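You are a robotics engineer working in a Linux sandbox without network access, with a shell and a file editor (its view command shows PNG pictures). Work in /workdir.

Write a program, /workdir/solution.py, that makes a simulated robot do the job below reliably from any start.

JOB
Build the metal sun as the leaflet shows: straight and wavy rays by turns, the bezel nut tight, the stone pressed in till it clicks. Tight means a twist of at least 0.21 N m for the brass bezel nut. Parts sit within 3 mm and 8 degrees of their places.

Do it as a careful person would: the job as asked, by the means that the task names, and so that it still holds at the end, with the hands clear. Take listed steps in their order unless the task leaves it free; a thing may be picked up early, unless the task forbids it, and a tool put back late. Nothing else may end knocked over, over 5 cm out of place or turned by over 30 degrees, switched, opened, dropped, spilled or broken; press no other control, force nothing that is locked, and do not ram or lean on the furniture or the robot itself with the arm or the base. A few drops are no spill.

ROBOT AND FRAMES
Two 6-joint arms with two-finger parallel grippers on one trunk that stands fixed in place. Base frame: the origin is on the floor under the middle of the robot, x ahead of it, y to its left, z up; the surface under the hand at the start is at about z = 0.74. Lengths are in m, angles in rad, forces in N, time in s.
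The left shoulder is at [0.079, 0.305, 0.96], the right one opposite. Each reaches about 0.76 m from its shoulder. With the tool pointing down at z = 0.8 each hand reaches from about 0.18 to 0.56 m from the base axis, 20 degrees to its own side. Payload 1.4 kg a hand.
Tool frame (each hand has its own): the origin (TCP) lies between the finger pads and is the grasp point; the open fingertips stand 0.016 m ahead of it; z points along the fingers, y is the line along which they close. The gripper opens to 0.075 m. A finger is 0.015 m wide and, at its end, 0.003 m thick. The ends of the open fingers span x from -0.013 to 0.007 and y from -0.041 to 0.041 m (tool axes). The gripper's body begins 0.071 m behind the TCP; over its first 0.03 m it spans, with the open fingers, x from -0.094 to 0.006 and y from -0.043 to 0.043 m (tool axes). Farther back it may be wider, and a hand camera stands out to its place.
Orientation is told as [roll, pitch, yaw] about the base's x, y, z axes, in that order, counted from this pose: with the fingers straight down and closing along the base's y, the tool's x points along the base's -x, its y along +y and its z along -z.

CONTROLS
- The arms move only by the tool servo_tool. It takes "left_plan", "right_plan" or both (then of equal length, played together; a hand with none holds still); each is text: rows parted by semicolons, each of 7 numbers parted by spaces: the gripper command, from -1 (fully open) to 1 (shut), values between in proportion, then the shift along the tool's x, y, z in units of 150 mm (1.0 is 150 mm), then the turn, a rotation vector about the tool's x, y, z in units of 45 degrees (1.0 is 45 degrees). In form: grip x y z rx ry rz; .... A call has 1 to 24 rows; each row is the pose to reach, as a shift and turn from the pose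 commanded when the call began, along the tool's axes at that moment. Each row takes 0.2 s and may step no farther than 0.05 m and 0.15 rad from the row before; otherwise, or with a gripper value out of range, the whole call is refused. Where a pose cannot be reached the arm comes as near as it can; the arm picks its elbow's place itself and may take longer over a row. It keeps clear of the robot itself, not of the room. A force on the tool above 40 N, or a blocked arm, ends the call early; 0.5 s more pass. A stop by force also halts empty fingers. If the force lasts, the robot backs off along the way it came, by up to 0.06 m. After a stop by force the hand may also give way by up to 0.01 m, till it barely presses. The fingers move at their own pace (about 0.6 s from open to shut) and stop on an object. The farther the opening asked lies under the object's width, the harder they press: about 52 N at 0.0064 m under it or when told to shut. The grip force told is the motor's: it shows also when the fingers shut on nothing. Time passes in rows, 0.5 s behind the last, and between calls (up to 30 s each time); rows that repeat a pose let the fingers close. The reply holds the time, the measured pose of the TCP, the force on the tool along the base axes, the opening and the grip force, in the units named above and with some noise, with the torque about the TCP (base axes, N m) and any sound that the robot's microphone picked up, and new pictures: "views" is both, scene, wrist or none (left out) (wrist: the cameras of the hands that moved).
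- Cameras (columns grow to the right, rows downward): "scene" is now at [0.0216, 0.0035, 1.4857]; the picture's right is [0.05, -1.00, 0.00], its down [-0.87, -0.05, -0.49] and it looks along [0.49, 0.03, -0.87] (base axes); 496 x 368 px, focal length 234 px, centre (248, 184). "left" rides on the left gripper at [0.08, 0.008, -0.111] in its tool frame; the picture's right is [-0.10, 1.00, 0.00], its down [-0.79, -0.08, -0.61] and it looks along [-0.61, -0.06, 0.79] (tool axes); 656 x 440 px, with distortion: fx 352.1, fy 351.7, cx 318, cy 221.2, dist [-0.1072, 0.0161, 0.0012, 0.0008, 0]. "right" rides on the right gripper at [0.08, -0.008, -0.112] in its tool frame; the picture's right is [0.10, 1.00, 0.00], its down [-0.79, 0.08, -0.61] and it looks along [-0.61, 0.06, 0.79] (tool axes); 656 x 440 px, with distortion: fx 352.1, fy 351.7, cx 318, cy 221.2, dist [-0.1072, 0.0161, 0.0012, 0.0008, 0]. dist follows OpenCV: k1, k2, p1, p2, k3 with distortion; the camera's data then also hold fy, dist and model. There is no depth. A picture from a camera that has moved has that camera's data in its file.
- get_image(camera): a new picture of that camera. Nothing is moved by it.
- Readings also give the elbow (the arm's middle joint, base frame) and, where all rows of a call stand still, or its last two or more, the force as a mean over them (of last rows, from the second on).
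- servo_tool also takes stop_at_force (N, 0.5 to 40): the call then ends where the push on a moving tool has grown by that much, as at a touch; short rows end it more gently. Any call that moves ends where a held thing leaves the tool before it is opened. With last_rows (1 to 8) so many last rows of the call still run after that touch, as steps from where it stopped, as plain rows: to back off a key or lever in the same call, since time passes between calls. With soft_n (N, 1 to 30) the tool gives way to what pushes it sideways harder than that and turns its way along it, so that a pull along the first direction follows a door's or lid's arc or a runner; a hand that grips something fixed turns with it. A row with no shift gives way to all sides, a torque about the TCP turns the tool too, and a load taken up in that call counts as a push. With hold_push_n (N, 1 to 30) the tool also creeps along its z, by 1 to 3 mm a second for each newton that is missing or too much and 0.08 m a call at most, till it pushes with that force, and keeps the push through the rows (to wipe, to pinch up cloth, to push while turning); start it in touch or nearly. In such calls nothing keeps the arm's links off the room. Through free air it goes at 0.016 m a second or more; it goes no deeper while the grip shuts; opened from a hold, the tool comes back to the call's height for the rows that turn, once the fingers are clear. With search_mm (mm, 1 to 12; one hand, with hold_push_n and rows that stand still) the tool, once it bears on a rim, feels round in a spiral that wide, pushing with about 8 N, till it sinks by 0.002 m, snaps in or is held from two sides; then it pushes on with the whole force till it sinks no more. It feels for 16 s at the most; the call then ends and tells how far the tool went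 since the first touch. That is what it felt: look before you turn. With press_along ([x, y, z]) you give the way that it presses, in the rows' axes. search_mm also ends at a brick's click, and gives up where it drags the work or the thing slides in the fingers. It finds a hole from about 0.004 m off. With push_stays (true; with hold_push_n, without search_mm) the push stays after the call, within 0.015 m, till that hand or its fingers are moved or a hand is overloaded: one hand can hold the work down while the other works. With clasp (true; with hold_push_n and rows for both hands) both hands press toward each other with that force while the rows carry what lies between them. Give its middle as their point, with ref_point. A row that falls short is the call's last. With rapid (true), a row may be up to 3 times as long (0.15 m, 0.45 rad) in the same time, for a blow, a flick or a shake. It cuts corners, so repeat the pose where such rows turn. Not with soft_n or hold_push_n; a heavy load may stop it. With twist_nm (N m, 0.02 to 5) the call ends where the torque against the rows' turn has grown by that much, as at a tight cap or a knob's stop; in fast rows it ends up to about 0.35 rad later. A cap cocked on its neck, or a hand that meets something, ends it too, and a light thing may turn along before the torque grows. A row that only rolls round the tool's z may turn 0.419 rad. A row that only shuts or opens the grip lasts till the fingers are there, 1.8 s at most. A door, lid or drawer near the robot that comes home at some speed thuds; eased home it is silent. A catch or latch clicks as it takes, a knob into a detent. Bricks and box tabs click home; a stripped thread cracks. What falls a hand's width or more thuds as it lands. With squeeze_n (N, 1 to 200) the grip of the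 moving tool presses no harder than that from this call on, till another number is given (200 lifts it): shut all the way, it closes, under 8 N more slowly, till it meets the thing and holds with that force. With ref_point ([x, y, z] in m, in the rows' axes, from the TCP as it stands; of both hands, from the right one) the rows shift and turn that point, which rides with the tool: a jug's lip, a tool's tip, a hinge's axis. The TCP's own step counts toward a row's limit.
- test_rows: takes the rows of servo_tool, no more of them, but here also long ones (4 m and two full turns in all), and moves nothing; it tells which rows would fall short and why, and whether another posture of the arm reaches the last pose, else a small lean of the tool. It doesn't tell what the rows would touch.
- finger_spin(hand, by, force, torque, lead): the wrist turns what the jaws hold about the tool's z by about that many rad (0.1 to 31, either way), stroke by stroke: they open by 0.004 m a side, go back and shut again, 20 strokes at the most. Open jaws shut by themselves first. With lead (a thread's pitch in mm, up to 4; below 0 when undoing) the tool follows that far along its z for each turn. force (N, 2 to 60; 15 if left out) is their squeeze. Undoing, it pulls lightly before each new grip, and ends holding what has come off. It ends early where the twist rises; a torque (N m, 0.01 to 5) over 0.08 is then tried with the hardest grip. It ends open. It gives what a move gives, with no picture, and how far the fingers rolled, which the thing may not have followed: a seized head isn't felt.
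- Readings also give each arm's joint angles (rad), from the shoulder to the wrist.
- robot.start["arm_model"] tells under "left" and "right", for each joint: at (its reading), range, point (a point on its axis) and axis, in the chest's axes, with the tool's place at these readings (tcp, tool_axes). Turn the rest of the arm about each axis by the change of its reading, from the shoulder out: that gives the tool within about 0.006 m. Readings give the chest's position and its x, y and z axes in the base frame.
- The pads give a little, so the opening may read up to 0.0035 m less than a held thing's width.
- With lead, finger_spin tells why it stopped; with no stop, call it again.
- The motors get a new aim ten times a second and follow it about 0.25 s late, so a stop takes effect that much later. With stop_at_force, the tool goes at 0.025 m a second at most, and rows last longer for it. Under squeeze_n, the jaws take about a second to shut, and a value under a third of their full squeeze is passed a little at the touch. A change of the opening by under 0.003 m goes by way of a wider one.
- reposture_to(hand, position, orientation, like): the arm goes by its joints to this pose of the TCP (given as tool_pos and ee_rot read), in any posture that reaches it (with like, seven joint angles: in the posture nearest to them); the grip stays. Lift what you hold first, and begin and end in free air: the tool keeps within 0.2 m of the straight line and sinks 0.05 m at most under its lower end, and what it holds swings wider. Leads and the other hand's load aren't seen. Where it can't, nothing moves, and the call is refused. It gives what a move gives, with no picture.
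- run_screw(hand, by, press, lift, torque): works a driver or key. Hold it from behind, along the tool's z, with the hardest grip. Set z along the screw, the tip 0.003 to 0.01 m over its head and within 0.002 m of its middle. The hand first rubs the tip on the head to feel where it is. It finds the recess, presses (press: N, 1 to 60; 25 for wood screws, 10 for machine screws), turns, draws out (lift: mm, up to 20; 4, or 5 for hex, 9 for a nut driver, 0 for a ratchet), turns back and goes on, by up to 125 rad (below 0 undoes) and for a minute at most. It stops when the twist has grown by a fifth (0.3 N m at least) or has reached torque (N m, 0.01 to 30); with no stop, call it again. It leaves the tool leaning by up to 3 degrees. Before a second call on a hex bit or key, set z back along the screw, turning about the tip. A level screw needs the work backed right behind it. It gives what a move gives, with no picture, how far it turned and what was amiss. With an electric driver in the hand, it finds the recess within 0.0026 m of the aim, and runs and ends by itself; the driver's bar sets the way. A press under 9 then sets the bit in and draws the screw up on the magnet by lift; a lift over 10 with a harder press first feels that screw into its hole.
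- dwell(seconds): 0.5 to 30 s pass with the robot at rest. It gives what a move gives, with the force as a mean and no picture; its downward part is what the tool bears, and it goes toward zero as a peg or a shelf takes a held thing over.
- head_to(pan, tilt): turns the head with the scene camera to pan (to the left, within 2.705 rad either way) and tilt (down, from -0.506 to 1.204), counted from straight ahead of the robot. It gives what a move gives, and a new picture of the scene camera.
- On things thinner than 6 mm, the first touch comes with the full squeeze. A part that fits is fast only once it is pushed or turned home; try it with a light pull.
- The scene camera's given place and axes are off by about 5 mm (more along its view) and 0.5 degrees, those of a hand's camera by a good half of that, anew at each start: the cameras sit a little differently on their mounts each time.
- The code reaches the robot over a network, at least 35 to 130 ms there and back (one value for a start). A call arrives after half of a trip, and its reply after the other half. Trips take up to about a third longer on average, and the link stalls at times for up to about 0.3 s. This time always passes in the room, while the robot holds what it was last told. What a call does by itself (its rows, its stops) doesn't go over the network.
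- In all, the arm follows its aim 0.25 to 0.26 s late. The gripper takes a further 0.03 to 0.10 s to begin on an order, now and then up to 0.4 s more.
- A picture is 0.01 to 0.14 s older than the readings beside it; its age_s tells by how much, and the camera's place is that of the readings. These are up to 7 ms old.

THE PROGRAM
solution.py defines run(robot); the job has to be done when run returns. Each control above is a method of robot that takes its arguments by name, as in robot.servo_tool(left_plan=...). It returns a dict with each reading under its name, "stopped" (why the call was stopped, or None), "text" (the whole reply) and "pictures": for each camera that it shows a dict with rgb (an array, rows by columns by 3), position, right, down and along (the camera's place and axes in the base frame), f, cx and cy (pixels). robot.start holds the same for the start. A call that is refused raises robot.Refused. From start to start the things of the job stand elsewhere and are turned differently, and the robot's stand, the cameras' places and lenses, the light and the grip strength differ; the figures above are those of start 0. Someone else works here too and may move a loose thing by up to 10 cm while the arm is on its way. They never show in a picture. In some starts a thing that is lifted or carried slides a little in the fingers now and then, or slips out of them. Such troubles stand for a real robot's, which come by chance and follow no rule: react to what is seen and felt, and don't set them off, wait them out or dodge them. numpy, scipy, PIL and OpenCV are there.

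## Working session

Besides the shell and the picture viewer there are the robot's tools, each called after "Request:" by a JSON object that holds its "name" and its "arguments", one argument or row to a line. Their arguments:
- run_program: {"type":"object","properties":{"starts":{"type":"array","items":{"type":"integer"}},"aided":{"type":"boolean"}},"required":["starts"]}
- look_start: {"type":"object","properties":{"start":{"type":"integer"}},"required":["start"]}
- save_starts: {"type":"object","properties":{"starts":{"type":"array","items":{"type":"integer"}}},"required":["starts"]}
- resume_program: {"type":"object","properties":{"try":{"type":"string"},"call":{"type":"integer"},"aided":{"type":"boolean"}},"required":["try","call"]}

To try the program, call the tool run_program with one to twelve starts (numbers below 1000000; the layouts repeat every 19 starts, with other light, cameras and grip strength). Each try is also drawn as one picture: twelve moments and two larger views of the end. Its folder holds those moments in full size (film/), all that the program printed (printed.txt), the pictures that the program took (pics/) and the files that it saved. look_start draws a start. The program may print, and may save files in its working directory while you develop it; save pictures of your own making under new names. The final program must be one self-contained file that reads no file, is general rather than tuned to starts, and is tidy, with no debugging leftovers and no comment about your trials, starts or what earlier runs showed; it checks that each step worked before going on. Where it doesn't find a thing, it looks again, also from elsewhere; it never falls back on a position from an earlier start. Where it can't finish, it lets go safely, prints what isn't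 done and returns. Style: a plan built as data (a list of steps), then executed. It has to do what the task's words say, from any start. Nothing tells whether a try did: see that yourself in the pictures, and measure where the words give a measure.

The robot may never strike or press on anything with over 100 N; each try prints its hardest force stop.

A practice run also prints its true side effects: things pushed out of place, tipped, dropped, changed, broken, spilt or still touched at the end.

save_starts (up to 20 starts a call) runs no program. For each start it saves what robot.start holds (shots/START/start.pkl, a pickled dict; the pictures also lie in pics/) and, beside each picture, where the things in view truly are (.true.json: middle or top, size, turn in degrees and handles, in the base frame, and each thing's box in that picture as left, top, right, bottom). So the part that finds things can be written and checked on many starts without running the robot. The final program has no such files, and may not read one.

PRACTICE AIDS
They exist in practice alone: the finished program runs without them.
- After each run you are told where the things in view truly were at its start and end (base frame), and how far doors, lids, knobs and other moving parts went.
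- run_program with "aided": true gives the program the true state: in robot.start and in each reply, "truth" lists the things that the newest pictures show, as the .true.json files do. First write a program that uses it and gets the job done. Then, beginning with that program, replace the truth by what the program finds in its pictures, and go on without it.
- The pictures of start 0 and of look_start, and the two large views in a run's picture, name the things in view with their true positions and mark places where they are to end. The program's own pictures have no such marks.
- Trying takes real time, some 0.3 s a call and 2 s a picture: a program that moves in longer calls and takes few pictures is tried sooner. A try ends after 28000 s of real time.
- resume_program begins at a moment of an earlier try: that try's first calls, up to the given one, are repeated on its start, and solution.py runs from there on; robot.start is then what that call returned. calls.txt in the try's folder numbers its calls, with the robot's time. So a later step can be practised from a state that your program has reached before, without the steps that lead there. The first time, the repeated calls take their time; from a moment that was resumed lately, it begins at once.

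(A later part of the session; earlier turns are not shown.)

```bash
cd /workdir && wc -l src/*.py && cat src/z_plan.py && cat src/a_geom.py
```

```text
   182 src/a_geom.py
   204 src/b_shapes.py
   223 src/c_vision.py
    67 src/d_calib.py
   208 src/e_hand.py
   118 src/f_see.py
   110 src/g_table.py
   269 src/h_route.py
   564 src/i_work.py
    58 src/z_plan.py
  2003 total


# ---------------------------------------------------------------- the plan

@dataclass
class Step:
    title: str
    skill: Callable     # does the step, or raises Failure
    done: Callable      # tells whether the step is done
    arguments: tuple = ()


PLAN = [
    Step("set the hub where it can be worked on", Workshop.prepare, Workshop.ready),
    *(Step("put a %s ray into pocket %d" % (kind, pocket + 1), Workshop.add_ray, Workshop.has, (kind, pocket))
      for first, kind in enumerate(RAYS) for pocket in range(first, 10, 2)),
    Step("put the face plate on", Workshop.add_plate, lambda shop: shop.has("plate")),
    Step("start the bezel nut on the stud", Workshop.start_nut, lambda shop: shop.has("nut")),
    Step("screw the bezel nut tight", Workshop.tighten_nut, lambda shop: shop.twist > 1.3 * TIGHT),
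    Step("set the stone on the bezel", Workshop.add_stone, lambda shop: shop.has("stone")),
    Step("press the stone in till it clicks", Workshop.press_stone, lambda shop: shop.pressed and shop.clicked()),
    Step("look the finished sun over", Workshop.last_look, lambda shop: shop.finished),
]
ATTEMPTS = 14


def build(shop):
    """Work on the first step that isn't done, till none is left; returns those that are left."""
    attempts = Counter()
    while True:
        left = [step for step in PLAN if not step.done(shop, *step.arguments)]
        if not left or attempts[left[0].title] == ATTEMPTS:
            return left
        step = left[0]
        attempts[step.title] += 1
        try:
            Hand.note("=====", step.title, shop.robot.mark(shop, step.title))
            shop.recover()
            shop.survey()
            if step is next((s for s in PLAN if not s.done(shop, *s.arguments)), None):
                step.skill(shop, *step.arguments)
        except Failure as trouble:
            print("Trouble (%s): %s." % (step.title, trouble))
            Hand.note("TROUBLE", trouble)


def run(robot):
    shop = Workshop(robot)
    left = build(shop)
    for finish in shop.recover, shop.park:
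        try:
            finish()
        except Failure as trouble:
            print("Trouble (getting the hands clear): %s." % trouble)
    if left:
        print("Not done: %s." % "; ".join(step.title for step in left))
    else:
        print("The sun is built: the nut is tightened with %.2f N m, and the stone has clicked." % shop.twist)
"""Builds the metal sun: ten rays into the hub, face plate, bezel nut and centre stone.

The head camera finds the parts roughly; the hand cameras measure them by fitting edge models.
These fits also calibrate the arms as the work goes on. The hub is first set where one arm
reaches all round it, and parts that this arm can't take are handed on over the table.
"""
import copy
import itertools
import re
from collections import Counter
from dataclasses import dataclass
from typing import Callable

import cv2
import numpy as np
from scipy import ndimage
from scipy.spatial import cKDTree
from scipy.spatial.transform import Rotation

MM = 1e-3
DEG = np.pi / 180
TABLE_Z = 0.74
SIDES = {"left": 1, "right": -1}
DOWN = np.diag([-1.0, 1.0, -1.0])


class Failure(Exception):
    """A step could not be done."""


# ---------------------------------------------------------------- poses (4 x 4 matrices)

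def pose(xyz=(0, 0, 0), turn=(0, 0, 0)):
    """A pose from a position and a rotation vector or matrix."""
    m = np.eye(4)
    m[:3, :3] = turn if np.ndim(turn) == 2 else cv2.Rodrigues(np.array(turn, float))[0]
    m[:3, 3] = xyz
    return m


def shift(x=0.0, y=0.0, z=0.0):
    return pose((x, y, z))


def spin(angle):
    return pose(turn=(0, 0, angle))


def on_table(xy, yaw=0.0, height=0.0):
    return pose((xy[0], xy[1], TABLE_Z + height), (0, 0, yaw))


def many_on_table(x, y, yaw):
    """Poses on the table for arrays that broadcast together."""
    x, y, yaw = np.broadcast_arrays(x, y, yaw)
    m = np.tile(shift(z=TABLE_Z), x.shape + (1, 1))
    m[..., 0, :] = np.stack([np.cos(yaw), -np.sin(yaw), 0 * x, x], -1)
    m[..., 1, :] = np.stack([np.sin(yaw), np.cos(yaw), 0 * x, y], -1)
    return m


def pointing(yaw=0.0, lean=0.0):
    """Tool axes with the fingers down, the camera looking along yaw, the tips leaning that way."""
    return spin(yaw) @ pose(turn=(0, -lean, 0)) @ pose(turn=DOWN)


def inv(m):
    return pose(-m[:3, :3].T @ m[:3, 3], m[:3, :3].T)


def carry(m, points):
    """Points moved by a pose, or by each of many poses."""
    if m.ndim == 2:
        return np.asarray(points) @ m[:3, :3].T + m[:3, 3]
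    return np.asarray(points) @ np.swapaxes(m[..., :3, :3], -1, -2) + m[..., None, :3, 3]


def as_vector(m):
    return np.r_[m[:3, 3], Rotation.from_matrix(m[:3, :3]).as_rotvec()]


def as_pose(v):
    return pose(v[:3], v[3:])


def yaw_of(m):
    return np.arctan2(m[1, 0], m[0, 0])


def wrap(angle, period=2 * np.pi):
    return (angle + period / 2) % period - period / 2


def heading(angle):
    return np.array([np.cos(angle), np.sin(angle)])


def bearing(step):
    return np.arctan2(step[..., 1], step[..., 0])


def levelled(m):
    """The pose with its tilt taken out."""
    return pose(m[:3, 3], (0, 0, yaw_of(m)))


def tilt_of(m):
    return np.arccos(np.clip(m[2, 2], -1, 1))


def norm(v):
    return np.linalg.norm(v, axis=-1)


# ---------------------------------------------------------------- arm kinematics

class Arm:
    """Forward and closed-form inverse kinematics from the robot's own arm model."""
    JOINTS = [0, 1, 3, 4, 5, 6]
    SQUARE = np.array([0, 0, np.pi / 2, 0, np.pi / 2, 0])
    SHELF = np.array([(-1, -0.42, 0.805), (0.15, 0.42, 0.85)])              # the trunk's shelf that bears the arms
    BULK = np.array([(0.08, 0, -0.126, 0.037), (-0.033, 0, -0.053, 0.088)])  # balls round the camera and the gripper

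    def __init__(self, model, chest):
        self.at = np.array(model["at"])[self.JOINTS]
        self.limits = np.array(model["range"])[self.JOINTS]
        self.points = np.array(model["point"])[self.JOINTS] + chest
        self.axes = np.array(model["axis"])[self.JOINTS]
        self.axes /= norm(self.axes)[:, None]
        tool_axes = Rotation.from_matrix(np.transpose(model["tool_axes"])).as_matrix()
        self.tool = pose(np.add(model["tcp"], chest), tool_axes)
        self.tool, self.points, self.axes = self.chain(self.SQUARE)
        self.at = self.SQUARE
        self.base = self.points[0, :2]
        self.wrist = carry(inv(self.tool), [*self.points[4, :2], self.points[5, 2]])

    def chain(self, q):
        """The tool's pose, and a point and the axis of each joint."""
        m, points, axes = np.eye(4), [], []
        for point, axis, angle in zip(self.points, self.axes, q - self.at):
            points.append(carry(m, point))
            axes.append(m[:3, :3] @ axis)
            turn = cv2.Rodrigues(axis * angle)[0]
            m = m @ pose(point - turn @ point, turn)
        return m @ self.tool, np.array(points), np.array(axes)

    def forward(self, q):
        return self.chain(q)[0]

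    def inverse(self, tools, offset=0):
        """Joint angles for one or many tool poses, and the least room left to a limit (rad)."""
        tools = np.asarray(tools)
        shoulder, elbow, bend_point, swing_point = self.points[1:5, ::2]
        upper, fore = norm(elbow - shoulder), norm(bend_point - elbow)
        rise = np.arctan2(*(bend_point - elbow)[::-1])
        w = tools[..., :3, :3] @ self.wrist + tools[..., :3, 3]
        flat = w[..., :2] - self.base
        azimuth = np.arctan2(flat[..., 1], flat[..., 0])
        c, s = np.cos(azimuth)[..., None], np.sin(azimuth)[..., None]
        out = c * tools[..., 0, :3] + s * tools[..., 1, :3]
        side = c * tools[..., 1, :3] - s * tools[..., 0, :3]
        swing = np.arcsin(np.clip(side[..., 2], -1, 1))
        pitch = np.arctan2(-tools[..., 2, 2], out[..., 2])
        roll = np.arctan2(side[..., 0], side[..., 1])
        link = swing_point[0] - bend_point[0]
        r = norm(flat) + self.base[0] - shoulder[0] - link * np.cos(pitch)
        z = w[..., 2] - shoulder[1] + link * np.sin(pitch)
        stretch = (r * r + z * z - upper ** 2 - fore ** 2) / (2 * upper * fore)
        bend = np.arccos(np.clip(stretch, -1, 0.995))
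        lift = np.pi / 2 - np.arctan2(z, r) - np.arctan2(fore * np.sin(bend), upper + fore * np.cos(bend))
        q = np.stack([azimuth * self.axes[0, 2], lift, bend + rise, pitch - lift - bend - rise + np.pi / 2,
                      np.pi / 2 + swing * self.axes[4, 2], roll * self.axes[5, 0]], -1) - offset
        room = np.minimum(q - self.limits[:, 0], self.limits[:, 1] - q).min(-1)
        return q, np.min([room, 2.5 * (0.995 - stretch), 10 * self.body_gap(tools, azimuth, lift)], axis=0)

    def body_gap(self, tools, azimuth, lift):
        """How far the hand stays from the shelf and from its own upper arm."""
        centres, radii = carry(tools, self.BULK[:, :3]), self.BULK[:, 3]
        upper = np.stack([np.cos(azimuth) * np.sin(lift), np.sin(azimuth) * np.sin(lift), np.cos(lift)], -1)
        off, upper = centres - self.points[1], upper[..., None, :]
        off = off - upper * np.maximum((off * upper).sum(-1, keepdims=True), 0)
        return (np.minimum(norm(centres - np.clip(centres, *self.SHELF)), norm(off) - 0.033) - radii).min(-1)
```

```bash
cd /workdir && sed -n 1,420p src/i_work.py
```

```text
# ---------------------------------------------------------------- the work

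TIGHT, HOLD_DOWN, STROKE = 0.21, 12.0, 2.85    # the twist asked for (N m), the push with it (N), one stroke (rad)


class Workshop:
    """What is known of the table, and the skills that change it."""

    def __init__(self, robot):
        self.robot, self.calibration, self.sounds = robot, Calibration(), []
        self.hands = [Hand(robot, side, self.calibration, self.sounds) for side in SIDES]
        self.parts = [Part(kind) for kind in ("hub", "plate", "nut", "stone") + RAYS * 5]
        self.hub, self.plate, self.nut, self.stone = self.parts[:4]
        self.hub.fittings = self.parts[1:]
        self.offset = np.zeros(2)      # from the head camera's idea of a place to the hands'
        self.view = self.builder = None
        self.site = on_table((1, 1))   # where the sun is built; off the table till that is chosen
        self.glances = 0
        self.twist = 0.0               # how tight the nut is (N m)
        self.prepared = self.pressed = self.finished = False

    def known(self, *without):
        return [p for p in self.parts if p.pose is not None and p not in without]

    def missing(self):
        return [p for p in self.parts if p.pose is None]

    def loose(self, *kinds):
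        return [p for p in self.known(self.hub) if p.place is None and p.kind in (kinds or NAMES)]

    def has(self, kind, pocket=None):
        return any(p.kind == kind and pocket in (None, pocket_of(p.place)) for p in self.hub.built)

    def ready(self):
        """Whether the hub stands where the builder can work on it."""
        at_site = self.prepared and self.hub.pose is not None and norm(self.hub.xy - self.site[:2, 3]) < 0.02
        return at_site and not self.hub.astray or bool(self.hub.built)

    def clicked(self):
        return self.has("stone") and self.sounds[-1:] in (["snap"], ["click"])

    def router(self, *without):
        return Router(self.hands, self.view, self.known(*without))

    def use(self, hand):
        for other in self.hands:
            if other is not hand:
                other.park()
        return hand

    def park(self):
        self.use(None)

    def lose(self, part):
        part.last, part.pose, part.place, part.astray = part.last if part.pose is None else part.xy, None, None, False
        self.calibration.forget(part)

    # ---- finding the parts

    def look_at(self, xy, hand=None, turn=0.0, height=0.075):
        """Hold a hand's camera over a place; returns the hand and its picture."""
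        hand = self.use(hand or min(self.hands, key=lambda h: norm(xy - h.arm.base)))
        outward, router = bearing(xy - hand.arm.base), self.router()
        for lean, short, yaw in itertools.product((0, 10, 20, 28, 35), (0, 0.02), (turn, turn / 2, 0)):
            tool = on_table(xy, outward + yaw, height + 0.016) @ shift(-short - lean * 2.4 * MM) @ pointing(0, lean * DEG)
            if router.room(hand, tool) > 0.08:
                hand.opening = hand.FULL_OPENING
                hand.travel(tool)
                return hand, hand.look()
        raise Failure("a place on the table can't be looked at")

    def measure(self, hand, picture, part, xy, radius):
        """Measure a part where it should be; if it isn't there, it has to be sought anew."""
        if part.astray:
            spread = spread_of(part.kind, 0.003, 0.002, 0.03, 0.05)
            fit = max((picture.fit(part.shape, inv(picture.camera) @ shift(*step) @ part.pose, spread, WIDE)
                       for step in itertools.product(np.arange(-2, 3) * 0.006, repeat=2)), key=lambda f: f.merit)
            part.pose, found = picture.camera @ fit.pose, fit.share > 0.45
            Hand.note("measure astray", part.kind, mmdeg(as_vector(part.pose)), round(fit.share, 2))
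        else:
            found = measure(hand, picture, part, xy, radius, [p.xy for p in self.known(part)])
        if not found:
            self.lose(part)
            raise Failure("the %s isn't where it should be" % NAMES[part.kind])

    def identify(self, spot):
        """Look closely at a spot for parts that haven't been seen yet; returns the one found there."""
        wanted = {p.kind: p for p in self.missing() if p.last is None and p.kind in spot.kinds}
        if wanted:
            self.glances += 1
            hand, picture = self.look_at(spot.xy, turn=(0, 1.0, -1.0)[self.glances % 3])
            for part in (wanted[kind] for kind in spot.kinds if kind in wanted):
                if measure(hand, picture, part, spot.xy, max(spot.size, 0.04), [p.xy for p in self.known()]):
                    return part
        return None

    def seek(self, xy, radius, kinds=NAMES):
        """Look at a place from two sides for missing parts, which may lie any way up or on other parts."""
        if not any(p.kind in kinds for p in self.missing()):
            return
        self.glances += 1
        hand, first = self.look_at(xy, turn=(0.6, 0.9, 1.2)[self.glances % 3])
        pictures = first, self.look_at(xy, hand, -0.9, height=0.06)[1]
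        fresh = [p for p in self.known(*self.hub.built) if norm(p.xy - xy) < radius + 0.15]
        while fresh is not None:
            for picture in pictures:
                account_for(picture, fresh)
            others = self.known(*self.hub.built * (self.hub.pose is None))
            found = [(*find_astray(pictures, p, xy, radius, others), p)
                     for p in {p.kind: p for p in self.missing() if p.kind in kinds}.values()]
            share, where, part = max(found, key=lambda f: f[0], default=(0, None, None))
            fresh = [self.adopt(part, where)] if share > 0.55 else None

    def adopt(self, part, where):
        """Note a part that has been found again: in its place, lying ready on the table, or astray."""
        part.pose, place = where, None if self.hub.pose is None or part is self.hub else inv(self.hub.pose) @ where
        if part.built:
            self.note_sun(levelled(where))
        elif place is not None and sits_well(part.kind, place) and self.is_due(part.kind, place):
            part.place = place if part.kind in RAYS else shift(z=place[2, 3])
        elif tilt_of(where) < 4.5 * DEG and where[2, 3] < TABLE_Z + 0.004:
            part.pose = levelled(where)
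        else:
            part.astray = True
        Hand.note("ADOPT", part.kind, mmdeg(as_vector(where)), round(tilt_of(where) / DEG), "astray" * part.astray, "built" * (part.place is not None))
        return part

    def is_due(self, kind, place):
        """Whether all that comes before this part in this place has been built in."""
        if kind in RAYS:
            pocket = pocket_of(place)
            return RAYS[pocket % 2] == kind and not self.has(kind, pocket) and self.ready()
        return {"plate": len(self.hub.built) >= 10, "nut": self.has("plate"), "stone": self.twist > TIGHT}[kind]

    def overlook(self):
        """Take in the table with the head camera, and identify the parts that haven't been seen yet."""
        self.park()
        picture = Picture(self.robot.head_to(pan=0.0, tilt=1.05)["pictures"]["scene"])
        self.view, pairs = TableView(picture, self.offset), []
        for part in self.known(*self.hub.built):
            if not self.view.shows(part):
                self.lose(part)
            else:
                pairs += [part.xy - s.xy for s in self.view.spots if s.size < 0.055 and norm(part.xy - s.xy) < 0.02]
        for spot in sorted(self.view.unexplained(self.known()), key=lambda s: s.xy[1]) + self.view.spots:
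            part = self.identify(spot)
            pairs += [part.xy - spot.xy] if part else []
        self.offset = self.offset + (np.median(pairs, axis=0) if len(pairs) > 2 else 0)
        self.view = TableView(picture, self.offset)
        Hand.note("survey", len(self.view.spots), (self.offset * 1e3).round(1), [p.kind for p in self.missing()])

    def survey(self):
        """Check that all lies where it's thought to; find what doesn't, and set right what lies astray."""
        for _ in range(12):
            self.overlook()
            for spot in self.view.unexplained(self.known()):
                self.seek(spot.xy, min(spot.size, 0.08) + 0.025, spot.kinds)
            for part in self.missing():
                if part.pose is None and part.last is not None:
                    self.seek(part.last, 0.07)
            astray = [p for p in self.parts if p.astray]
            if not astray:
                break
            self.free(max(astray, key=lambda p: p.discs[:, 2].mean()))
        for spot in self.view.spots:
            self.seek(spot.xy, min(spot.size, 0.09) + 0.025, spot.kinds)
        amiss = self.missing() + [p for p in self.parts if p.astray]
        if amiss:
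            raise Failure("not found lying ready: " + ", ".join(NAMES[p.kind] for p in amiss))

    # ---- looking at the sun

    def note_sun(self, where):
        self.hub.pose = where
        for part in self.hub.built:
            part.pose = where @ part.place

    def track_sun(self, picture, loosely=False):
        """Fit the hub with all that is built into it, from where it was last seen."""
        sun, guess = self.hub.shape, inv(picture.camera) @ levelled(self.hub.pose)
        spread = [0.004, 0.004, 0.002, 0.01, 0.01, 0.03 if loosely else 0.01]
        fit = picture.fit(sun, guess, spread, WIDE)
        for x, y in [(1, 0), (-1, 0), (0, 1), (0, -1)] if fit.share < 0.8 else []:
            fit = max(fit, picture.fit(sun, guess @ shift(0.005 * x, 0.005 * y), spread, WIDE), key=lambda f: f.score)
        for centre in guess, fit.pose:
            for angle in np.r_[1:13, -12:0] * 3 * DEG if fit.share < 0.65 else []:
                fit = max(fit, picture.fit(sun, centre @ spin(angle), spread, WIDE), key=lambda f: f.score)
        Hand.note("sun", mmdeg(as_vector(inv(self.hub.pose) @ picture.camera @ fit.pose)), round(fit.share, 2), int(fit.score))
        if fit.share < 0.55:
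            self.lose(self.hub)
            raise Failure("the sun isn't where it was")
        self.note_sun(picture.camera @ fit.pose)
        return fit.pose

    def seating(self, picture, hub, part):
        """A built-in part's pose in the hub's frame as the picture shows it, and the share of its edges found."""
        behind, proper = [(self.hub.shape_without(part), hub)], proper_place(part.kind, part.place)
        if part.kind in RAYS:
            fit = picture.fit(part.shape, hub @ proper, spread_of(part.kind, 0.002, 0.001, 0.02, 0.04), WIDE[2:], behind)
        else:
            spread = spread_of(part.kind, 0.001 if part.kind == "stone" else 1e-5, 0.003, 0.02, 0)
            fit = max((picture.fit(part.shape, hub @ shift(z=z * MM) @ part.place, spread, FINE * 2, behind)
                       for z in (-1, 0, 1)), key=lambda f: f.score)
        Hand.note("sits", part.kind, mmdeg(as_vector(inv(proper) @ inv(hub) @ fit.pose)), round(fit.share, 2))
        return inv(hub) @ fit.pose, fit.share

    def inspect(self, turn):
        """Measure the sun from above, and how each part sits in it; returns those that don't sit well."""
        picture = self.look_at(self.hub.xy, self.builder, turn)[1]
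        hub, built, amiss = self.track_sun(picture, loosely=True), self.hub.built, []
        if built and not self.has("plate"):
            rays = Shape.joined([(p.shape, p.place) for p in built])
            hub = picture.fit(SHAPES["hub"], hub, [0.002, 0.002, 0.001, 0.005, 0.005, 0.02], FINE, [(rays, hub)]).pose
        for part in built:
            place, share = self.seating(picture, hub, part)
            enough = 0.35 if part.kind not in RAYS else 0.6 if self.has("plate") else 0.74
            if share < enough or not sits_well(part.kind, place):
                amiss.append(part)
            elif part.kind in RAYS:
                part.place = place
        self.note_sun(picture.camera @ hub)
        return amiss

    def check(self):
        """Look the sun over; what two views show out of place has to be found anew, unless it's shut in."""
        votes = Counter(self.inspect(0.9) + self.inspect(-0.9))
        votes.update(self.inspect(0) if 1 in votes.values() else [])
        amiss, top = [p for p in votes if votes[p] > 1], max(p.place[2, 3] for p in self.hub.built)
        for part in amiss:
            if part.place[2, 3] > top - 0.004:
                self.lose(part)
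        if amiss:
            raise Failure("not seated: " + ", ".join(NAMES[p.kind] for p in amiss))

    # ---- handling loose parts

    def take(self, part, grasp, where):
        """Pick a part up, unless it's no longer as planned for; `where` is its pose, turned to suit the grasp."""
        hand, turn = self.use(grasp.hand), inv(part.pose) @ where
        part.fumbles += (grasp,)
        gap = self.router(part).finger_gap(grasp.width, where @ grasp.tool)
        hand.opening = grasp.width + np.clip(gap + 0.008, 0.007, 0.018)
        hand.travel(shift(z=0.03) @ where @ grasp.tool)
        self.measure(hand, hand.look(), part, part.xy, 0.04)
        planned, where = where, part.pose @ turn if part.kind in RAYS else pose(part.pose[:3, 3], where[:3, :3])
        change = as_vector(inv(planned) @ where)
        if norm(change[:3]) > 0.014 or norm(change[3:]) > 0.2 or hand.room(where @ grasp.tool) < 0.02:
            return False
        hand.descend(where @ grasp.tool, within=1.3 * MM, tries=3)
        if (hand.tool - where @ grasp.tool)[2, 3] > MM:
            hand.sink((hand.tool - where @ grasp.tool)[2, 3])
        hand.grip(0)
        self.calibration.forget(part)
        Hand.note("take", hand.side[0], part.kind, int(grasp.lean / DEG), grasp.penalty, round(grasp.width, 4), hand.width)
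        if abs(hand.width - grasp.width + 0.0015) > (0.3 * grasp.width if part.astray else 0.003):
            self.lose(part)
            raise Failure("the fingers didn't close on the " + NAMES[part.kind])
        off_centre = (inv(hand.tool) @ where @ grasp.tool)[1, 3]
        hand.part, hand.grip_width = part, hand.width
        hand.held = hand.gripped = shift(y=-off_centre) @ inv(hand.tool) @ part.pose
        hand.move(shift(z=0.012) @ hand.tool, step=0.006)
        return True

    def holding_at(self, hand, where, tool):
        """The tool's pose that has the held part at `where`; a round part keeps the heading of `tool`."""
        if hand.part.kind not in RAYS:
            where = where @ spin(yaw_of(inv(where) @ tool @ hand.held))
        return where @ inv(hand.held)

    def carry_to(self, hand, tool):
        hand.follow(self.router(hand.part).carrying_way(hand, tool))

    def let_go(self, hand):
        hand.part = hand.held = None
        hand.grip(hand.width + 0.011)
        hand.move(shift(z=0.03) @ hand.tool, step=0.008)

    def put_down(self, hand, where, tool):
        """Set the held part on the table and look where it has come to lie."""
        part = hand.part
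        self.carry_to(hand, shift(z=0.015) @ self.holding_at(hand, where, tool))
        hand.move(shift(z=-0.003) @ self.holding_at(hand, where, tool), step=0.004)
        part.pose = levelled(hand.tool @ hand.held)
        self.let_go(hand)
        if part.astray:
            self.lose(part)
        else:
            self.measure(hand, hand.look(), part, part.xy, 0.025)

    def put_away(self, hand):
        """Set the held part down at the handiest free place, as nearly upright as the arm can hold it there."""
        part, router, grasp = hand.part, self.router(hand.part), Grasp(hand, inv(hand.held), hand.width)
        places, costs = router.free_places(part.kind, self.site[:2, 3])
        costs = costs + 10 * norm(places[:, :2, 3] - hand.tool[:2, 3]) + router.taking_cost(part.kind, places)
        handiest = costs.argsort()[:1500]
        for landing in landings(part, hand.held, hand.width):
            wheres = turns(part.kind, places[handiest]) @ landing
            total = router.costs(grasp, wheres) + costs[handiest, None]
            if np.isfinite(total).any():
                where, part.astray = wheres[np.unravel_index(total.argmin(), total.shape)], part.astray or tilt_of(landing) > 0.1
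                Hand.note("put away", part.kind, round(tilt_of(landing) / DEG), mmdeg(as_vector(where)))
                return self.put_down(hand, where, where @ grasp.tool)
        raise Failure("there is no place to put the %s down" % NAMES[part.kind])

    def recover(self):
        """Get the hands empty and clear of the table after a step has failed."""
        for hand in self.hands:
            part, hand.part = hand.part, None
            if part and part.place is None:
                hand.grip(0)
                part.pose = hand.tool @ hand.held
                if hand.width > 0.6 * hand.grip_width:
                    hand.part = part
                    hand.move(shift(z=0.012) @ hand.tool, step=0.006)
                    self.put_away(hand)
                else:
                    self.lose(part)
            if hand.opening == 0:
                self.let_go(hand)

    def rake(self, part):
        """Draw a part that can't be grasped towards the robot with a fingertip."""
        hand, first, last = self.router(part).best_rake(part)
        self.measure(*self.look_at(part.xy, hand, height=0.055), part, part.xy, 0.04)
        hand, first, last = self.router(part).best_rake(part)
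        Hand.note("rake", hand.side[0], part.kind, (first[:3, 3] * 1e3).round(), (last[:3, 3] * 1e3).round(), np.arccos(-first[2, 2]) / DEG)
        self.use(hand).opening = 0
        hand.travel(shift(z=0.025) @ first)
        hand.descend(shift(z=0.003) @ first, drop=0.015, within=2.5 * MM, tries=2)
        self.calibration.forget(part)
        hand.move(first, last, step=0.006)
        back = (first - last)[:2, 3]
        hand.move(shift(*(0.01 * back / norm(back)), 0.02) @ last, step=0.008)
        near = part.xy - 0.6 * back
        self.measure(*self.look_at(near, hand), part, near, 0.05)

    def free(self, part):
        """Shift a part that can't be taken as it lies: lift it out and set it down upright, or draw it nearer."""
        far = not part.astray and np.isinf(self.router(part).taking_cost(part.kind, part.pose, crowded=True))
        grasp = None if far else self.router(part).best_pinch(part)
        if grasp is None:
            self.rake(part)
        elif self.take(part, grasp, part.pose):
            self.put_away(grasp.hand)
            part.fumbles = part.fumbles[:-1]

    def fetch(self, part, target, aside=False):
        """Get a part into a hand that can set it on the target, or with aside only out of the site.

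        Returns that hand and the planned pose of its tool.
        """
        for _ in range(10):
            router = self.router(part)
            cost, grasp, here, there, final = router.next_move(
                part, router.goal(part.kind, target, self.builder), self.site[:2, 3], aside)
            if np.isinf(cost):
                self.free(part)
            elif self.take(part, grasp, here):
                if final:
                    return grasp.hand, there @ grasp.tool
                self.put_down(grasp.hand, there, there @ grasp.tool)
                part.fumbles = ()
                self.overlook()
                if self.missing():
                    raise Failure("the %s has been moved" % NAMES[self.missing()[0].kind])
            if aside and not in_site(part, self.site[:2, 3]):
                return None
        raise Failure("the %s can't be brought to its place" % NAMES[part.kind])

    # ---- building

    def line_up(self, hand, place, tool, clear):
        """Hold the part `clear` above its place in the sun, as the camera sees both; returns its height."""
        points = np.array([(-0.014, 0, 0), (0, 0, 0)]) * (hand.part.kind in RAYS)
        self.carry_to(hand, shift(z=clear + 0.008) @ self.holding_at(hand, self.hub.pose @ place, tool))
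        for attempt in range(8):
            goal = shift(z=clear) @ self.holding_at(hand, self.hub.pose @ place, tool)
            if hand.room(goal) < -0.01:
                raise Failure("the %s can't be held over its place" % NAMES[hand.part.kind])
            if attempt:
                hand.descend(goal, within=0.6 * MM)
            picture = hand.look()
            measure_held(hand, picture)
            self.track_sun(picture)
            miss = inv(self.hub.pose @ place) @ hand.tool @ hand.held
            Hand.note("MISS", mmdeg(as_vector(miss)))
            sideways = (carry(miss, points) - points)[:, :2] * [0.65 if hand.part.kind in RAYS else 1, 1]
            if attempt and norm(sideways).max() < (0.6 + attempt / 15) * MM:
                break
        return miss[2, 3]

    def set_in(self, hand, place, tool, clear):
        """Lower the held part into its place; if it comes to rest too high, try again, also a little to the side."""
        for x, y in (0, 0), (-0.6, 0), (0.5, 0), (0, 0.9), (0, -0.9):
            height, start = self.line_up(hand, place @ shift(x * MM, y * MM), tool, clear), hand.tool[2, 3]
            hand.sink(height + 0.005)
            Hand.note("SUNK", x, y, round(height * 1e3, 1), round((start - hand.tool[2, 3]) * 1e3, 1), hand.reply[hand.side + "_force"])
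            if start - hand.tool[2, 3] > height - 0.002:
                return
            hand.move(shift(z=start + 0.004 - hand.tool[2, 3]) @ hand.tool, step=0.005)
        raise Failure("the %s doesn't go into its place" % NAMES[hand.part.kind])

    def confirm(self, hand, place):
        """Let go, and check that the part sits in its place."""
        hand.part.place = place
        self.note_sun(self.hub.pose)
        self.let_go(hand)
        self.check()

    def prepare(self):
        """Choose where to build, bring everything within reach, clear the site and set the hub there."""
        for _ in range(8):
            far = [p for p in self.parts if np.isinf(self.router(p).taking_cost(p.kind, p.pose, crowded=True))]
            if not far:
                break
            self.rake(min(far, key=lambda p: p.xy[0]))
        if self.builder is None:
            self.site, self.builder = self.router(*self.parts).choose_site(self.hub, self.loose())
```

```bash
cd /workdir && sed -n 420,570p src/i_work.py && cat src/e_hand.py
```

```text
            self.site, self.builder = self.router(*self.parts).choose_site(self.hub, self.loose())
            Hand.note("site", self.builder.side, self.site[:2, 3])
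        self.clear_site()
        if norm(self.hub.xy - self.site[:2, 3]) > 0.008:
            hand, tool = self.fetch(self.hub, self.site)
            self.put_down(hand, self.site, tool)
        for turn in 1.0, -1.0, 0:
            self.measure(*self.look_at(self.hub.xy, self.builder, turn), self.hub, self.hub.xy, 0.02)
        self.prepared = True

    def clear_site(self):
        while True:
            inside = [p for p in self.loose() if in_site(p, self.site[:2, 3])]
            if not inside:
                return
            part = min(inside, key=lambda p: self.router(p).taking_cost(p.kind, p.pose))
            self.fetch(part, self.site @ PLACES.get(part.kind, seat(0)), aside=True)

    def bring(self, part, place):
        """Get a part into the builder's hand; returns the planned pose of its tool."""
        self.site = on_table(self.hub.xy, yaw_of(self.site)) if self.hub.built else self.site
        self.clear_site()
        return self.fetch(part, levelled(self.hub.pose) @ place)[1]

    def add_ray(self, kind, pocket):
        def effort(part):
            router = self.router(part)
            finish = router.goal(kind, levelled(self.hub.pose) @ seat(pocket), self.builder)
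            direct = min(router.costs(g, part.pose) + finish(g)[0] for g in Grasp.all([self.builder], kind))
            return min(direct, 4.0) + norm(part.xy - self.hub.xy)

        tool = self.bring(min(self.loose(kind), key=effort), seat(pocket))
        self.set_in(self.builder, seat(pocket) @ shift(-0.5 * MM), tool, 0.0095)
        self.confirm(self.builder, seat(pocket))

    def add_plate(self):
        self.set_in(self.builder, PLACES["plate"], self.bring(self.plate, PLACES["plate"]), 0.025)
        self.confirm(self.builder, PLACES["plate"])

    def over_stud(self, height, turn):
        """The builder's tool upright on the stud's axis, its fingertips this high over the table."""
        outward = bearing(self.hub.xy - self.builder.arm.base)
        return on_table(self.hub.xy, outward + turn, height + 0.016) @ pointing()

    def start_nut(self):
        """Set the nut on the stud and turn it till a light pull shows that the thread has caught."""
        hand = self.builder
        self.bring(self.nut, PLACES["nut"])
        for _ in range(4):
            hand.sink(self.line_up(hand, PLACES["nut"], self.over_stud(0, STROKE / 2), 0.012) - THREAD + 0.003)
            self.nut.place = shift(z=THREAD - PITCH * STROKE / (2 * np.pi)) @ PLACES["nut"]
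            self.note_sun(self.hub.pose)
            hand.screw(self.hub.xy, STROKE)
            hand.exert(0)
            low = hand.tool[2, 3]
            hand.exert(-6)
            rise = hand.tool[2, 3] - low
            hand.exert(0)
            Hand.note("PULL", round(rise * 1e3, 1), hand.reply[hand.side + "_force"])
            if rise < 0.0025:
                return self.let_go(hand)
            self.nut.place = None
        raise Failure("the nut doesn't catch on the stud")

    def grip_nut(self):
        """Measure how high the nut stands on the stud, and close the builder's fingers on it."""
        hand, nut = self.use(self.builder), self.nut
        hand.opening = WIDTHS["nut"] + 0.018
        hand.travel(self.over_stud(nut.place[2, 3] + 0.018, STROKE / 2), 0.04)
        picture = hand.look()
        place, share = self.seating(picture, self.track_sun(picture, loosely=True), nut)
        if share < 0.35:
            self.lose(nut)
            raise Failure("the nut isn't on the stud")
        nut.place = shift(z=place[2, 3])
        hand.descend(self.over_stud(place[2, 3] + 0.0045, STROKE / 2), within=1.2 * MM, tries=3)
        hand.grip(0)
        if abs(hand.width - WIDTHS["nut"] + 0.0015) > 0.003:
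            raise Failure("the fingers didn't close on the nut")

    def wrench(self, idle):
        """Twist the gripped nut harder and harder, with a push that keeps the sun from spinning."""
        hand, felt = self.builder, []
        hand.exert(HOLD_DOWN)
        start = hand.tool
        for twist in np.arange(0.45, 1.5, 0.06):
            felt.append(hand.exert(HOLD_DOWN, twist) - idle)
            if len(felt) > 2 and (np.mean(felt[-3:]) > 1.6 * TIGHT or norm((hand.tool - start)[:2, 3]) > 0.005):
                break
        Hand.note("TWIST", np.round(felt, 2), idle, mmdeg(as_vector(inv(start) @ hand.tool)))
        self.note_sun(shift(*(hand.tool - start)[:2, 3]) @ self.hub.pose)
        return min(np.mean(felt[-3:]), felt[-1] + 0.04)

    def tighten_nut(self):
        """Run the nut down stroke by stroke till it resists or takes the sun along, then tighten it."""
        hand, idle, resisted = self.builder, [0.05], False
        for _ in range(24):
            before = self.hub.pose
            self.grip_nut()
            spun = abs(yaw_of(inv(before) @ self.hub.pose)) > 10 * DEG
            if (resisted or spun) and self.nut.place[2, 3] < PLACES["nut"][2, 3] + 0.003:
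                self.twist = self.wrench(np.median(idle))
                resisted = self.twist > 0.5 * TIGHT
            else:
                idle.append(hand.screw(self.hub.xy, STROKE))
                resisted = bool(hand.reply["stopped"])
            hand.exert(0)
            hand.grip(WIDTHS["nut"] + 0.018)
            if self.twist > 1.3 * TIGHT:
                self.nut.place = PLACES["nut"]
                self.let_go(hand)
                return self.check()
        raise Failure("the nut doesn't get tight")

    def add_stone(self):
        hand = self.builder
        height = self.line_up(hand, PLACES["stone"], self.bring(self.stone, PLACES["stone"]), 0.008)
        self.sounds.clear()
        self.pressed = False
        hand.sink(height + 0.001)
        self.confirm(hand, PLACES["stone"])

    def press_stone(self):
        """Press on the stone's top with shut fingertips, harder and harder till it has clicked."""
        hand, top = self.use(self.builder), PLACES["stone"][2, 3] + 0.015
        hand.opening = 0
        hand.travel(self.over_stud(top + 0.02, 0))
        self.track_sun(hand.look(), loosely=True)
        hand.descend(self.over_stud(top + 0.007, 0), within=0.8 * MM)
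        hand.sink(0.007)
        for push in range(4, 25, 4):
            hand.exert(push)
            Hand.note("  press", push, hand.reply[hand.side + "_force"])
            if self.clicked() and push >= 12:
                break
        hand.exert(0)
        self.let_go(hand)
        self.pressed = True
        if not self.clicked():
            self.check()
            raise Failure("the stone hasn't clicked")

    def last_look(self):
        self.check()
        self.finished = True


# ---------------------------------------------------------------- hands

class Hand:
    """One arm with its gripper and camera. Poses given to it are true poses, not readings."""
    MOUNTS = {"left": pose((0.0803, 0.0077, -0.1113), (-0.496, -0.547, 1.602)),
              "right": pose((0.0803, -0.0077, -0.1113), (-0.534, -0.484, 1.4155))}
    FULL_OPENING = 0.075
    FRICTION = np.array([4, 14, 8, 12, 10, 7]) * 1e-3   # by how much each joint trails its aim
    STIFFNESS = np.array([80, 80, 80, 40, 10, 10])      # N m for each rad beyond that

    def __init__(self, robot, side, calibration, sounds):
        self.robot, self.side, self.calibration, self.sounds = robot, side, calibration, sounds
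        self.arm = Arm(robot.start["arm_model"][side], robot.start["chest position"])
        self.mount, self.mount_fits = self.MOUNTS[side], []
        self.take(robot.start)
        self.aim = self.q                         # the joint angles last commanded
        self.adrift = False                       # whether the robot's own idea of them may differ
        self.opening = self.FULL_OPENING          # the opening last commanded
        self.part = self.held = None              # what it holds, and that thing's pose in the tool frame
        self.gripped = self.grip_width = None     # that pose, and the opening, when the fingers closed
        self.sag = np.zeros(6)                    # by how much the joints fell short in the last descents

    def take(self, reply):
        self.reply = reply
        self.sounds += re.findall("snap|click|pop", str(reply.get("heard", "")))
        self.q = np.array(reply[self.side + "_joint angles"])[Arm.JOINTS]
        self.width = reply[self.side + "_gripper_width"]
        return reply

    @property
    def tool(self):
        return self.calibration.tool(self, self.q)

    def room(self, tools):
        """Roughly how far (rad) the joints stay from their limits at these poses."""
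        return self.arm.inverse(tools, self.calibration.state[self.calibration.slots[self.side]][:6])[1]

    def joints_for(self, tool):
        """The joint readings at which the tool truly has this pose."""
        reading = tool
        for _ in range(4):
            q = self.arm.inverse(reading)[0]
            reading = self.arm.forward(q) @ inv(self.calibration.tool(self, q)) @ tool
        q, room = self.arm.inverse(reading)
        if room < -0.08:
            raise Failure("a pose is out of the %s arm's reach" % self.side)
        return np.clip(q, *self.arm.limits.T)

    def play(self, aims, **options):
        """Send aims (joint angles) as rows. A stop that the options don't ask for is a failure, as is a slip."""
        grip = np.clip(1 - 2 * self.opening / self.FULL_OPENING, -1, 1)
        for start in range(0, len(aims), 24):
            origin, batch = inv(self.arm.forward(self.aim)), aims[start:start + 24]
            rows = [as_vector(origin @ self.arm.forward(aim)) / ([0.15] * 3 + [np.pi / 4] * 3) for aim in batch]
            plan = "; ".join(" ".join("%.6f" % v for v in (grip, *row)) for row in rows)
            try:
                stopped = self.take(self.robot.servo_tool(**{self.side + "_plan": plan}, **options))["stopped"]
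            except self.robot.Refused as refusal:
                raise Failure("the %s arm refused a move: %s" % (self.side, refusal))
            self.aim = self.q if stopped else batch[-1]
            self.adrift |= "out of reach" in self.reply["text"]
            if self.adrift:
                self.settle()
            if self.part and self.width < 0.6 * self.grip_width:
                raise Failure("the %s has slipped out of the fingers" % NAMES[self.part.kind])
            if stopped and not options:
                raise Failure("the %s arm was %s" % (self.side, stopped))
            if stopped:
                return

    def settle(self):
        """After the arm has fallen short of an aim, make the pose where it stands its new aim."""
        position, orientation, joints = (self.reply[self.side + key] for key in ("_tool_pos", "_ee_rot", "_joint angles"))
        try:
            self.robot.reposture_to(hand=self.side, position=position, orientation=orientation, like=joints)
            self.aim, self.adrift = self.q, False
        except self.robot.Refused as refusal:
            print("The %s arm can't take up its aim here: %s" % (self.side, refusal))

    def strain(self, q, push, twist=0.0):
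        """How far the aim has to lie beyond q for a push straight down (N) and a clockwise twist (N m)."""
        tool, points, axes = self.arm.chain(q)
        return -(np.cross(axes, tool[:3, 3] - points)[:, 2] * push + axes[:, 2] * twist) / self.STIFFNESS

    def bearing_load(self, q):
        return q + self.strain(q, -WEIGHTS[self.part.kind] if self.part else 0)

    def follow(self, path, **options):
        """Lead the joints along a path, each pushed on by what its friction holds it back."""
        aims, lead = [], np.clip(self.aim - self.bearing_load(self.q), -self.FRICTION, self.FRICTION)
        for last, q in zip([self.q] + path, path):
            lead = np.where(np.abs(q - last) > 1e-3, np.sign(q - last) * self.FRICTION, lead)
            aim = self.bearing_load(q) + lead
            aims.append(aim if self.arm.inverse(self.arm.forward(aim))[1] > -0.02 else q)
        self.run(aims + aims[-1:], **options)

    def run(self, aims, **options):
        """Play aims, with rows put in where a step would be too long."""
        rows = [self.aim]
        for aim in aims:
            step = as_vector(inv(self.arm.forward(rows[-1])) @ self.arm.forward(aim))
            count = max(norm(step[:3]) / 0.046, norm(step[3:]) / 0.14, np.abs(aim - rows[-1]).max() / 0.15)
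            rows += list(np.linspace(rows[-1], aim, int(count) + 2)[1:])
        self.play(rows[1:], **options)

    def line(self, first, last, step, bow=0.0):
        """Joint angles from first to last: the joints turn the tool, which keeps to a straight or bowed line."""
        start, end = (self.arm.forward(q)[:3, 3] for q in (first, last))
        aside = bow * np.r_[heading(bearing(end - start) + np.pi / 2), 0]
        count, path = int(max((norm(end - start) + 2 * abs(bow)) / step, np.abs(last - first).max() / 0.11)) + 1, []
        for t in np.arange(1, count + 1) / count:
            swept = self.arm.forward(first + t * (last - first))
            wanted = pose(start + t * (end - start) + aside * np.sin(np.pi * t), swept[:3, :3])
            options = np.r_[np.linspace(swept, wanted, 9), np.linspace(wanted, shift(0.12) @ wanted, 13)]
            q, room = self.arm.inverse(options)
            path.append(q[np.where(room > 0, norm(options[:, :3, 3] - wanted[:3, 3]), np.inf).argmin()])
        return path

    def move(self, *tools, step=0.036):
        """Go through these poses, to within a few millimetres."""
        path = [self.q]
        for tool in tools:
            path += self.line(path[-1], self.joints_for(tool), step)
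        self.follow(path[1:])

    def way_to(self, tool, height, bow=0.0):
        """The joints' path to a pose, with the fingertips at least this high on the way."""
        start, end = (shift(z=max(TABLE_Z + height - carry(m, [0, 0, 0.016])[2], 0)) @ m for m in (self.tool, tool))
        path = [self.q]
        if start[2, 3] > self.tool[2, 3] + 0.004 and self.room(start) > 0.02:
            path += self.line(path[-1], self.joints_for(start), 0.02)
        path += self.line(path[-1], self.joints_for(end), 0.036, bow)
        if end[2, 3] > tool[2, 3]:
            path += self.line(path[-1], self.joints_for(tool), 0.02)
        return path[1:]

    def travel(self, tool, height=0.05):
        self.follow(self.way_to(tool, height))

    def park(self):
        """Fold the arm away, out of the head camera's view of the table."""
        rest = on_table(self.arm.base, 50 * DEG * SIDES[self.side], 0.21) @ shift(0.17) @ pointing()
        if norm(self.tool[:3, 3] - rest[:3, 3]) > 0.04:
            self.travel(rest, 0.07)

    def descend(self, tool, drop=0.012, within=1.0 * MM, tries=5):
        """Come down on a pose from above, every joint from a known side, till the readings agree with it."""
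        goal, above = self.joints_for(tool), self.joints_for(shift(z=drop) @ tool)
        way = np.where(goal - above < -np.array([1, 0, 0, 0, 1, 1]), -1, 1)
        run_up = way * np.maximum(way * (goal - above), 0.008)
        for _ in range(tries):
            back = [q + self.sag - 1.5 * way * self.FRICTION for q in self.line(self.q, goal - run_up, 0.025)]
            down = [goal + self.sag + way * self.FRICTION - run_up * t for t in (1, 0.75, 0.5, 0.3, 0.12, 0, 0)]
            self.run([self.bearing_load(q) for q in back + back[-1:] + down])
            short = goal - self.q
            self.sag = np.clip(self.sag + 0.8 * short - 0.55 * np.clip(short, -0.005, 0.005), -0.05, 0.05)
            miss = as_vector(inv(shift(*tool[:3, 3])) @ self.tool @ inv(pose(turn=tool[:3, :3])))
            self.note("descend", mmdeg(miss), (self.sag * 1e3).round(0))
            if max(norm(miss[:2]), 0.5 * abs(miss[2]), 0.03 * norm(miss[3:])) < within:
                return

    def sink(self, depth):
        """Carry a descent on, straight down."""
        change, count = self.joints_for(shift(z=-depth) @ self.tool) - self.q, int(abs(depth) / 0.002) + 1
        self.play([self.aim + change * min(i / count, 1) for i in range(1, count + 2)])

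    def exert(self, push, twist=0.0):
        """Strain the joints for a push straight down (N) and a clockwise twist (N m); returns the twist felt."""
        strain = self.strain(self.q, push, twist)
        aim = self.q + strain + 0.7 * np.clip(2 * strain, -self.FRICTION, self.FRICTION)
        self.run([(self.aim + aim) / 2] + [aim] * 3)
        return self.reply[self.side + "_moment"][2]

    def screw(self, centre, angle):
        """Turn clockwise round an upright axis, bearing down lightly, till the twist rises."""
        start, axis, count = inv(shift(*centre)) @ self.tool, shift(*centre), int(angle / 0.13) + 1
        self.follow([self.joints_for(shift(z=-0.003 * min(i / 4, 1)) @ axis @ spin(-angle * i / count) @ start)
                     for i in range(1, count + 1)], twist_nm=0.16)
        return self.reply[self.side + "_moment"][2]

    def grip(self, opening):
        self.opening, self.sag = opening, np.zeros(6)
        self.play([self.aim] * 3)

    def fit_mount(self, picture, fingers):
        """Find from the open fingers' edges how the camera truly sits; it is least sure along its view."""
        def best(around, steps, reaches):
            return max((picture.fit(fingers, shift(*np.multiply(step, MM)) @ around, [3 * MM] * 3 + [0.004] * 3, reaches)
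                        for step in itertools.product(*steps)), key=lambda f: f.score).pose

        nominal = self.MOUNTS[self.side]
        rough = best(inv(nominal), [(-2.5, 2.5), (-2.5, 2.5), range(-16, 17, 4)], (14, 10, 8, 6, 4, 3))
        fine = best(pose(rough[:3, 3], nominal[:3, :3].T), [[0], [0], np.arange(-3, 4) * 1.2], (6, 4, 3, 2, 1.5, 1.2))
        self.mount_fits.append(as_vector(inv(fine) @ inv(nominal)))
        self.mount = as_pose(np.median(self.mount_fits, axis=0)) @ nominal

    def look(self):
        """A picture from this hand's camera, once the arm is at rest, with the fingers left out of it."""
        self.take(self.robot.dwell(seconds=0.5))
        picture = Picture(self.robot.get_image(camera=self.side)["pictures"][self.side])
        fingers = jaws(self.width)
        if self.width > 0.07 and len(self.mount_fits) < 5:
            self.fit_mount(picture, fingers)
        picture.camera = self.tool @ self.mount
        picture.hide(fingers, inv(self.mount))
        return picture
```

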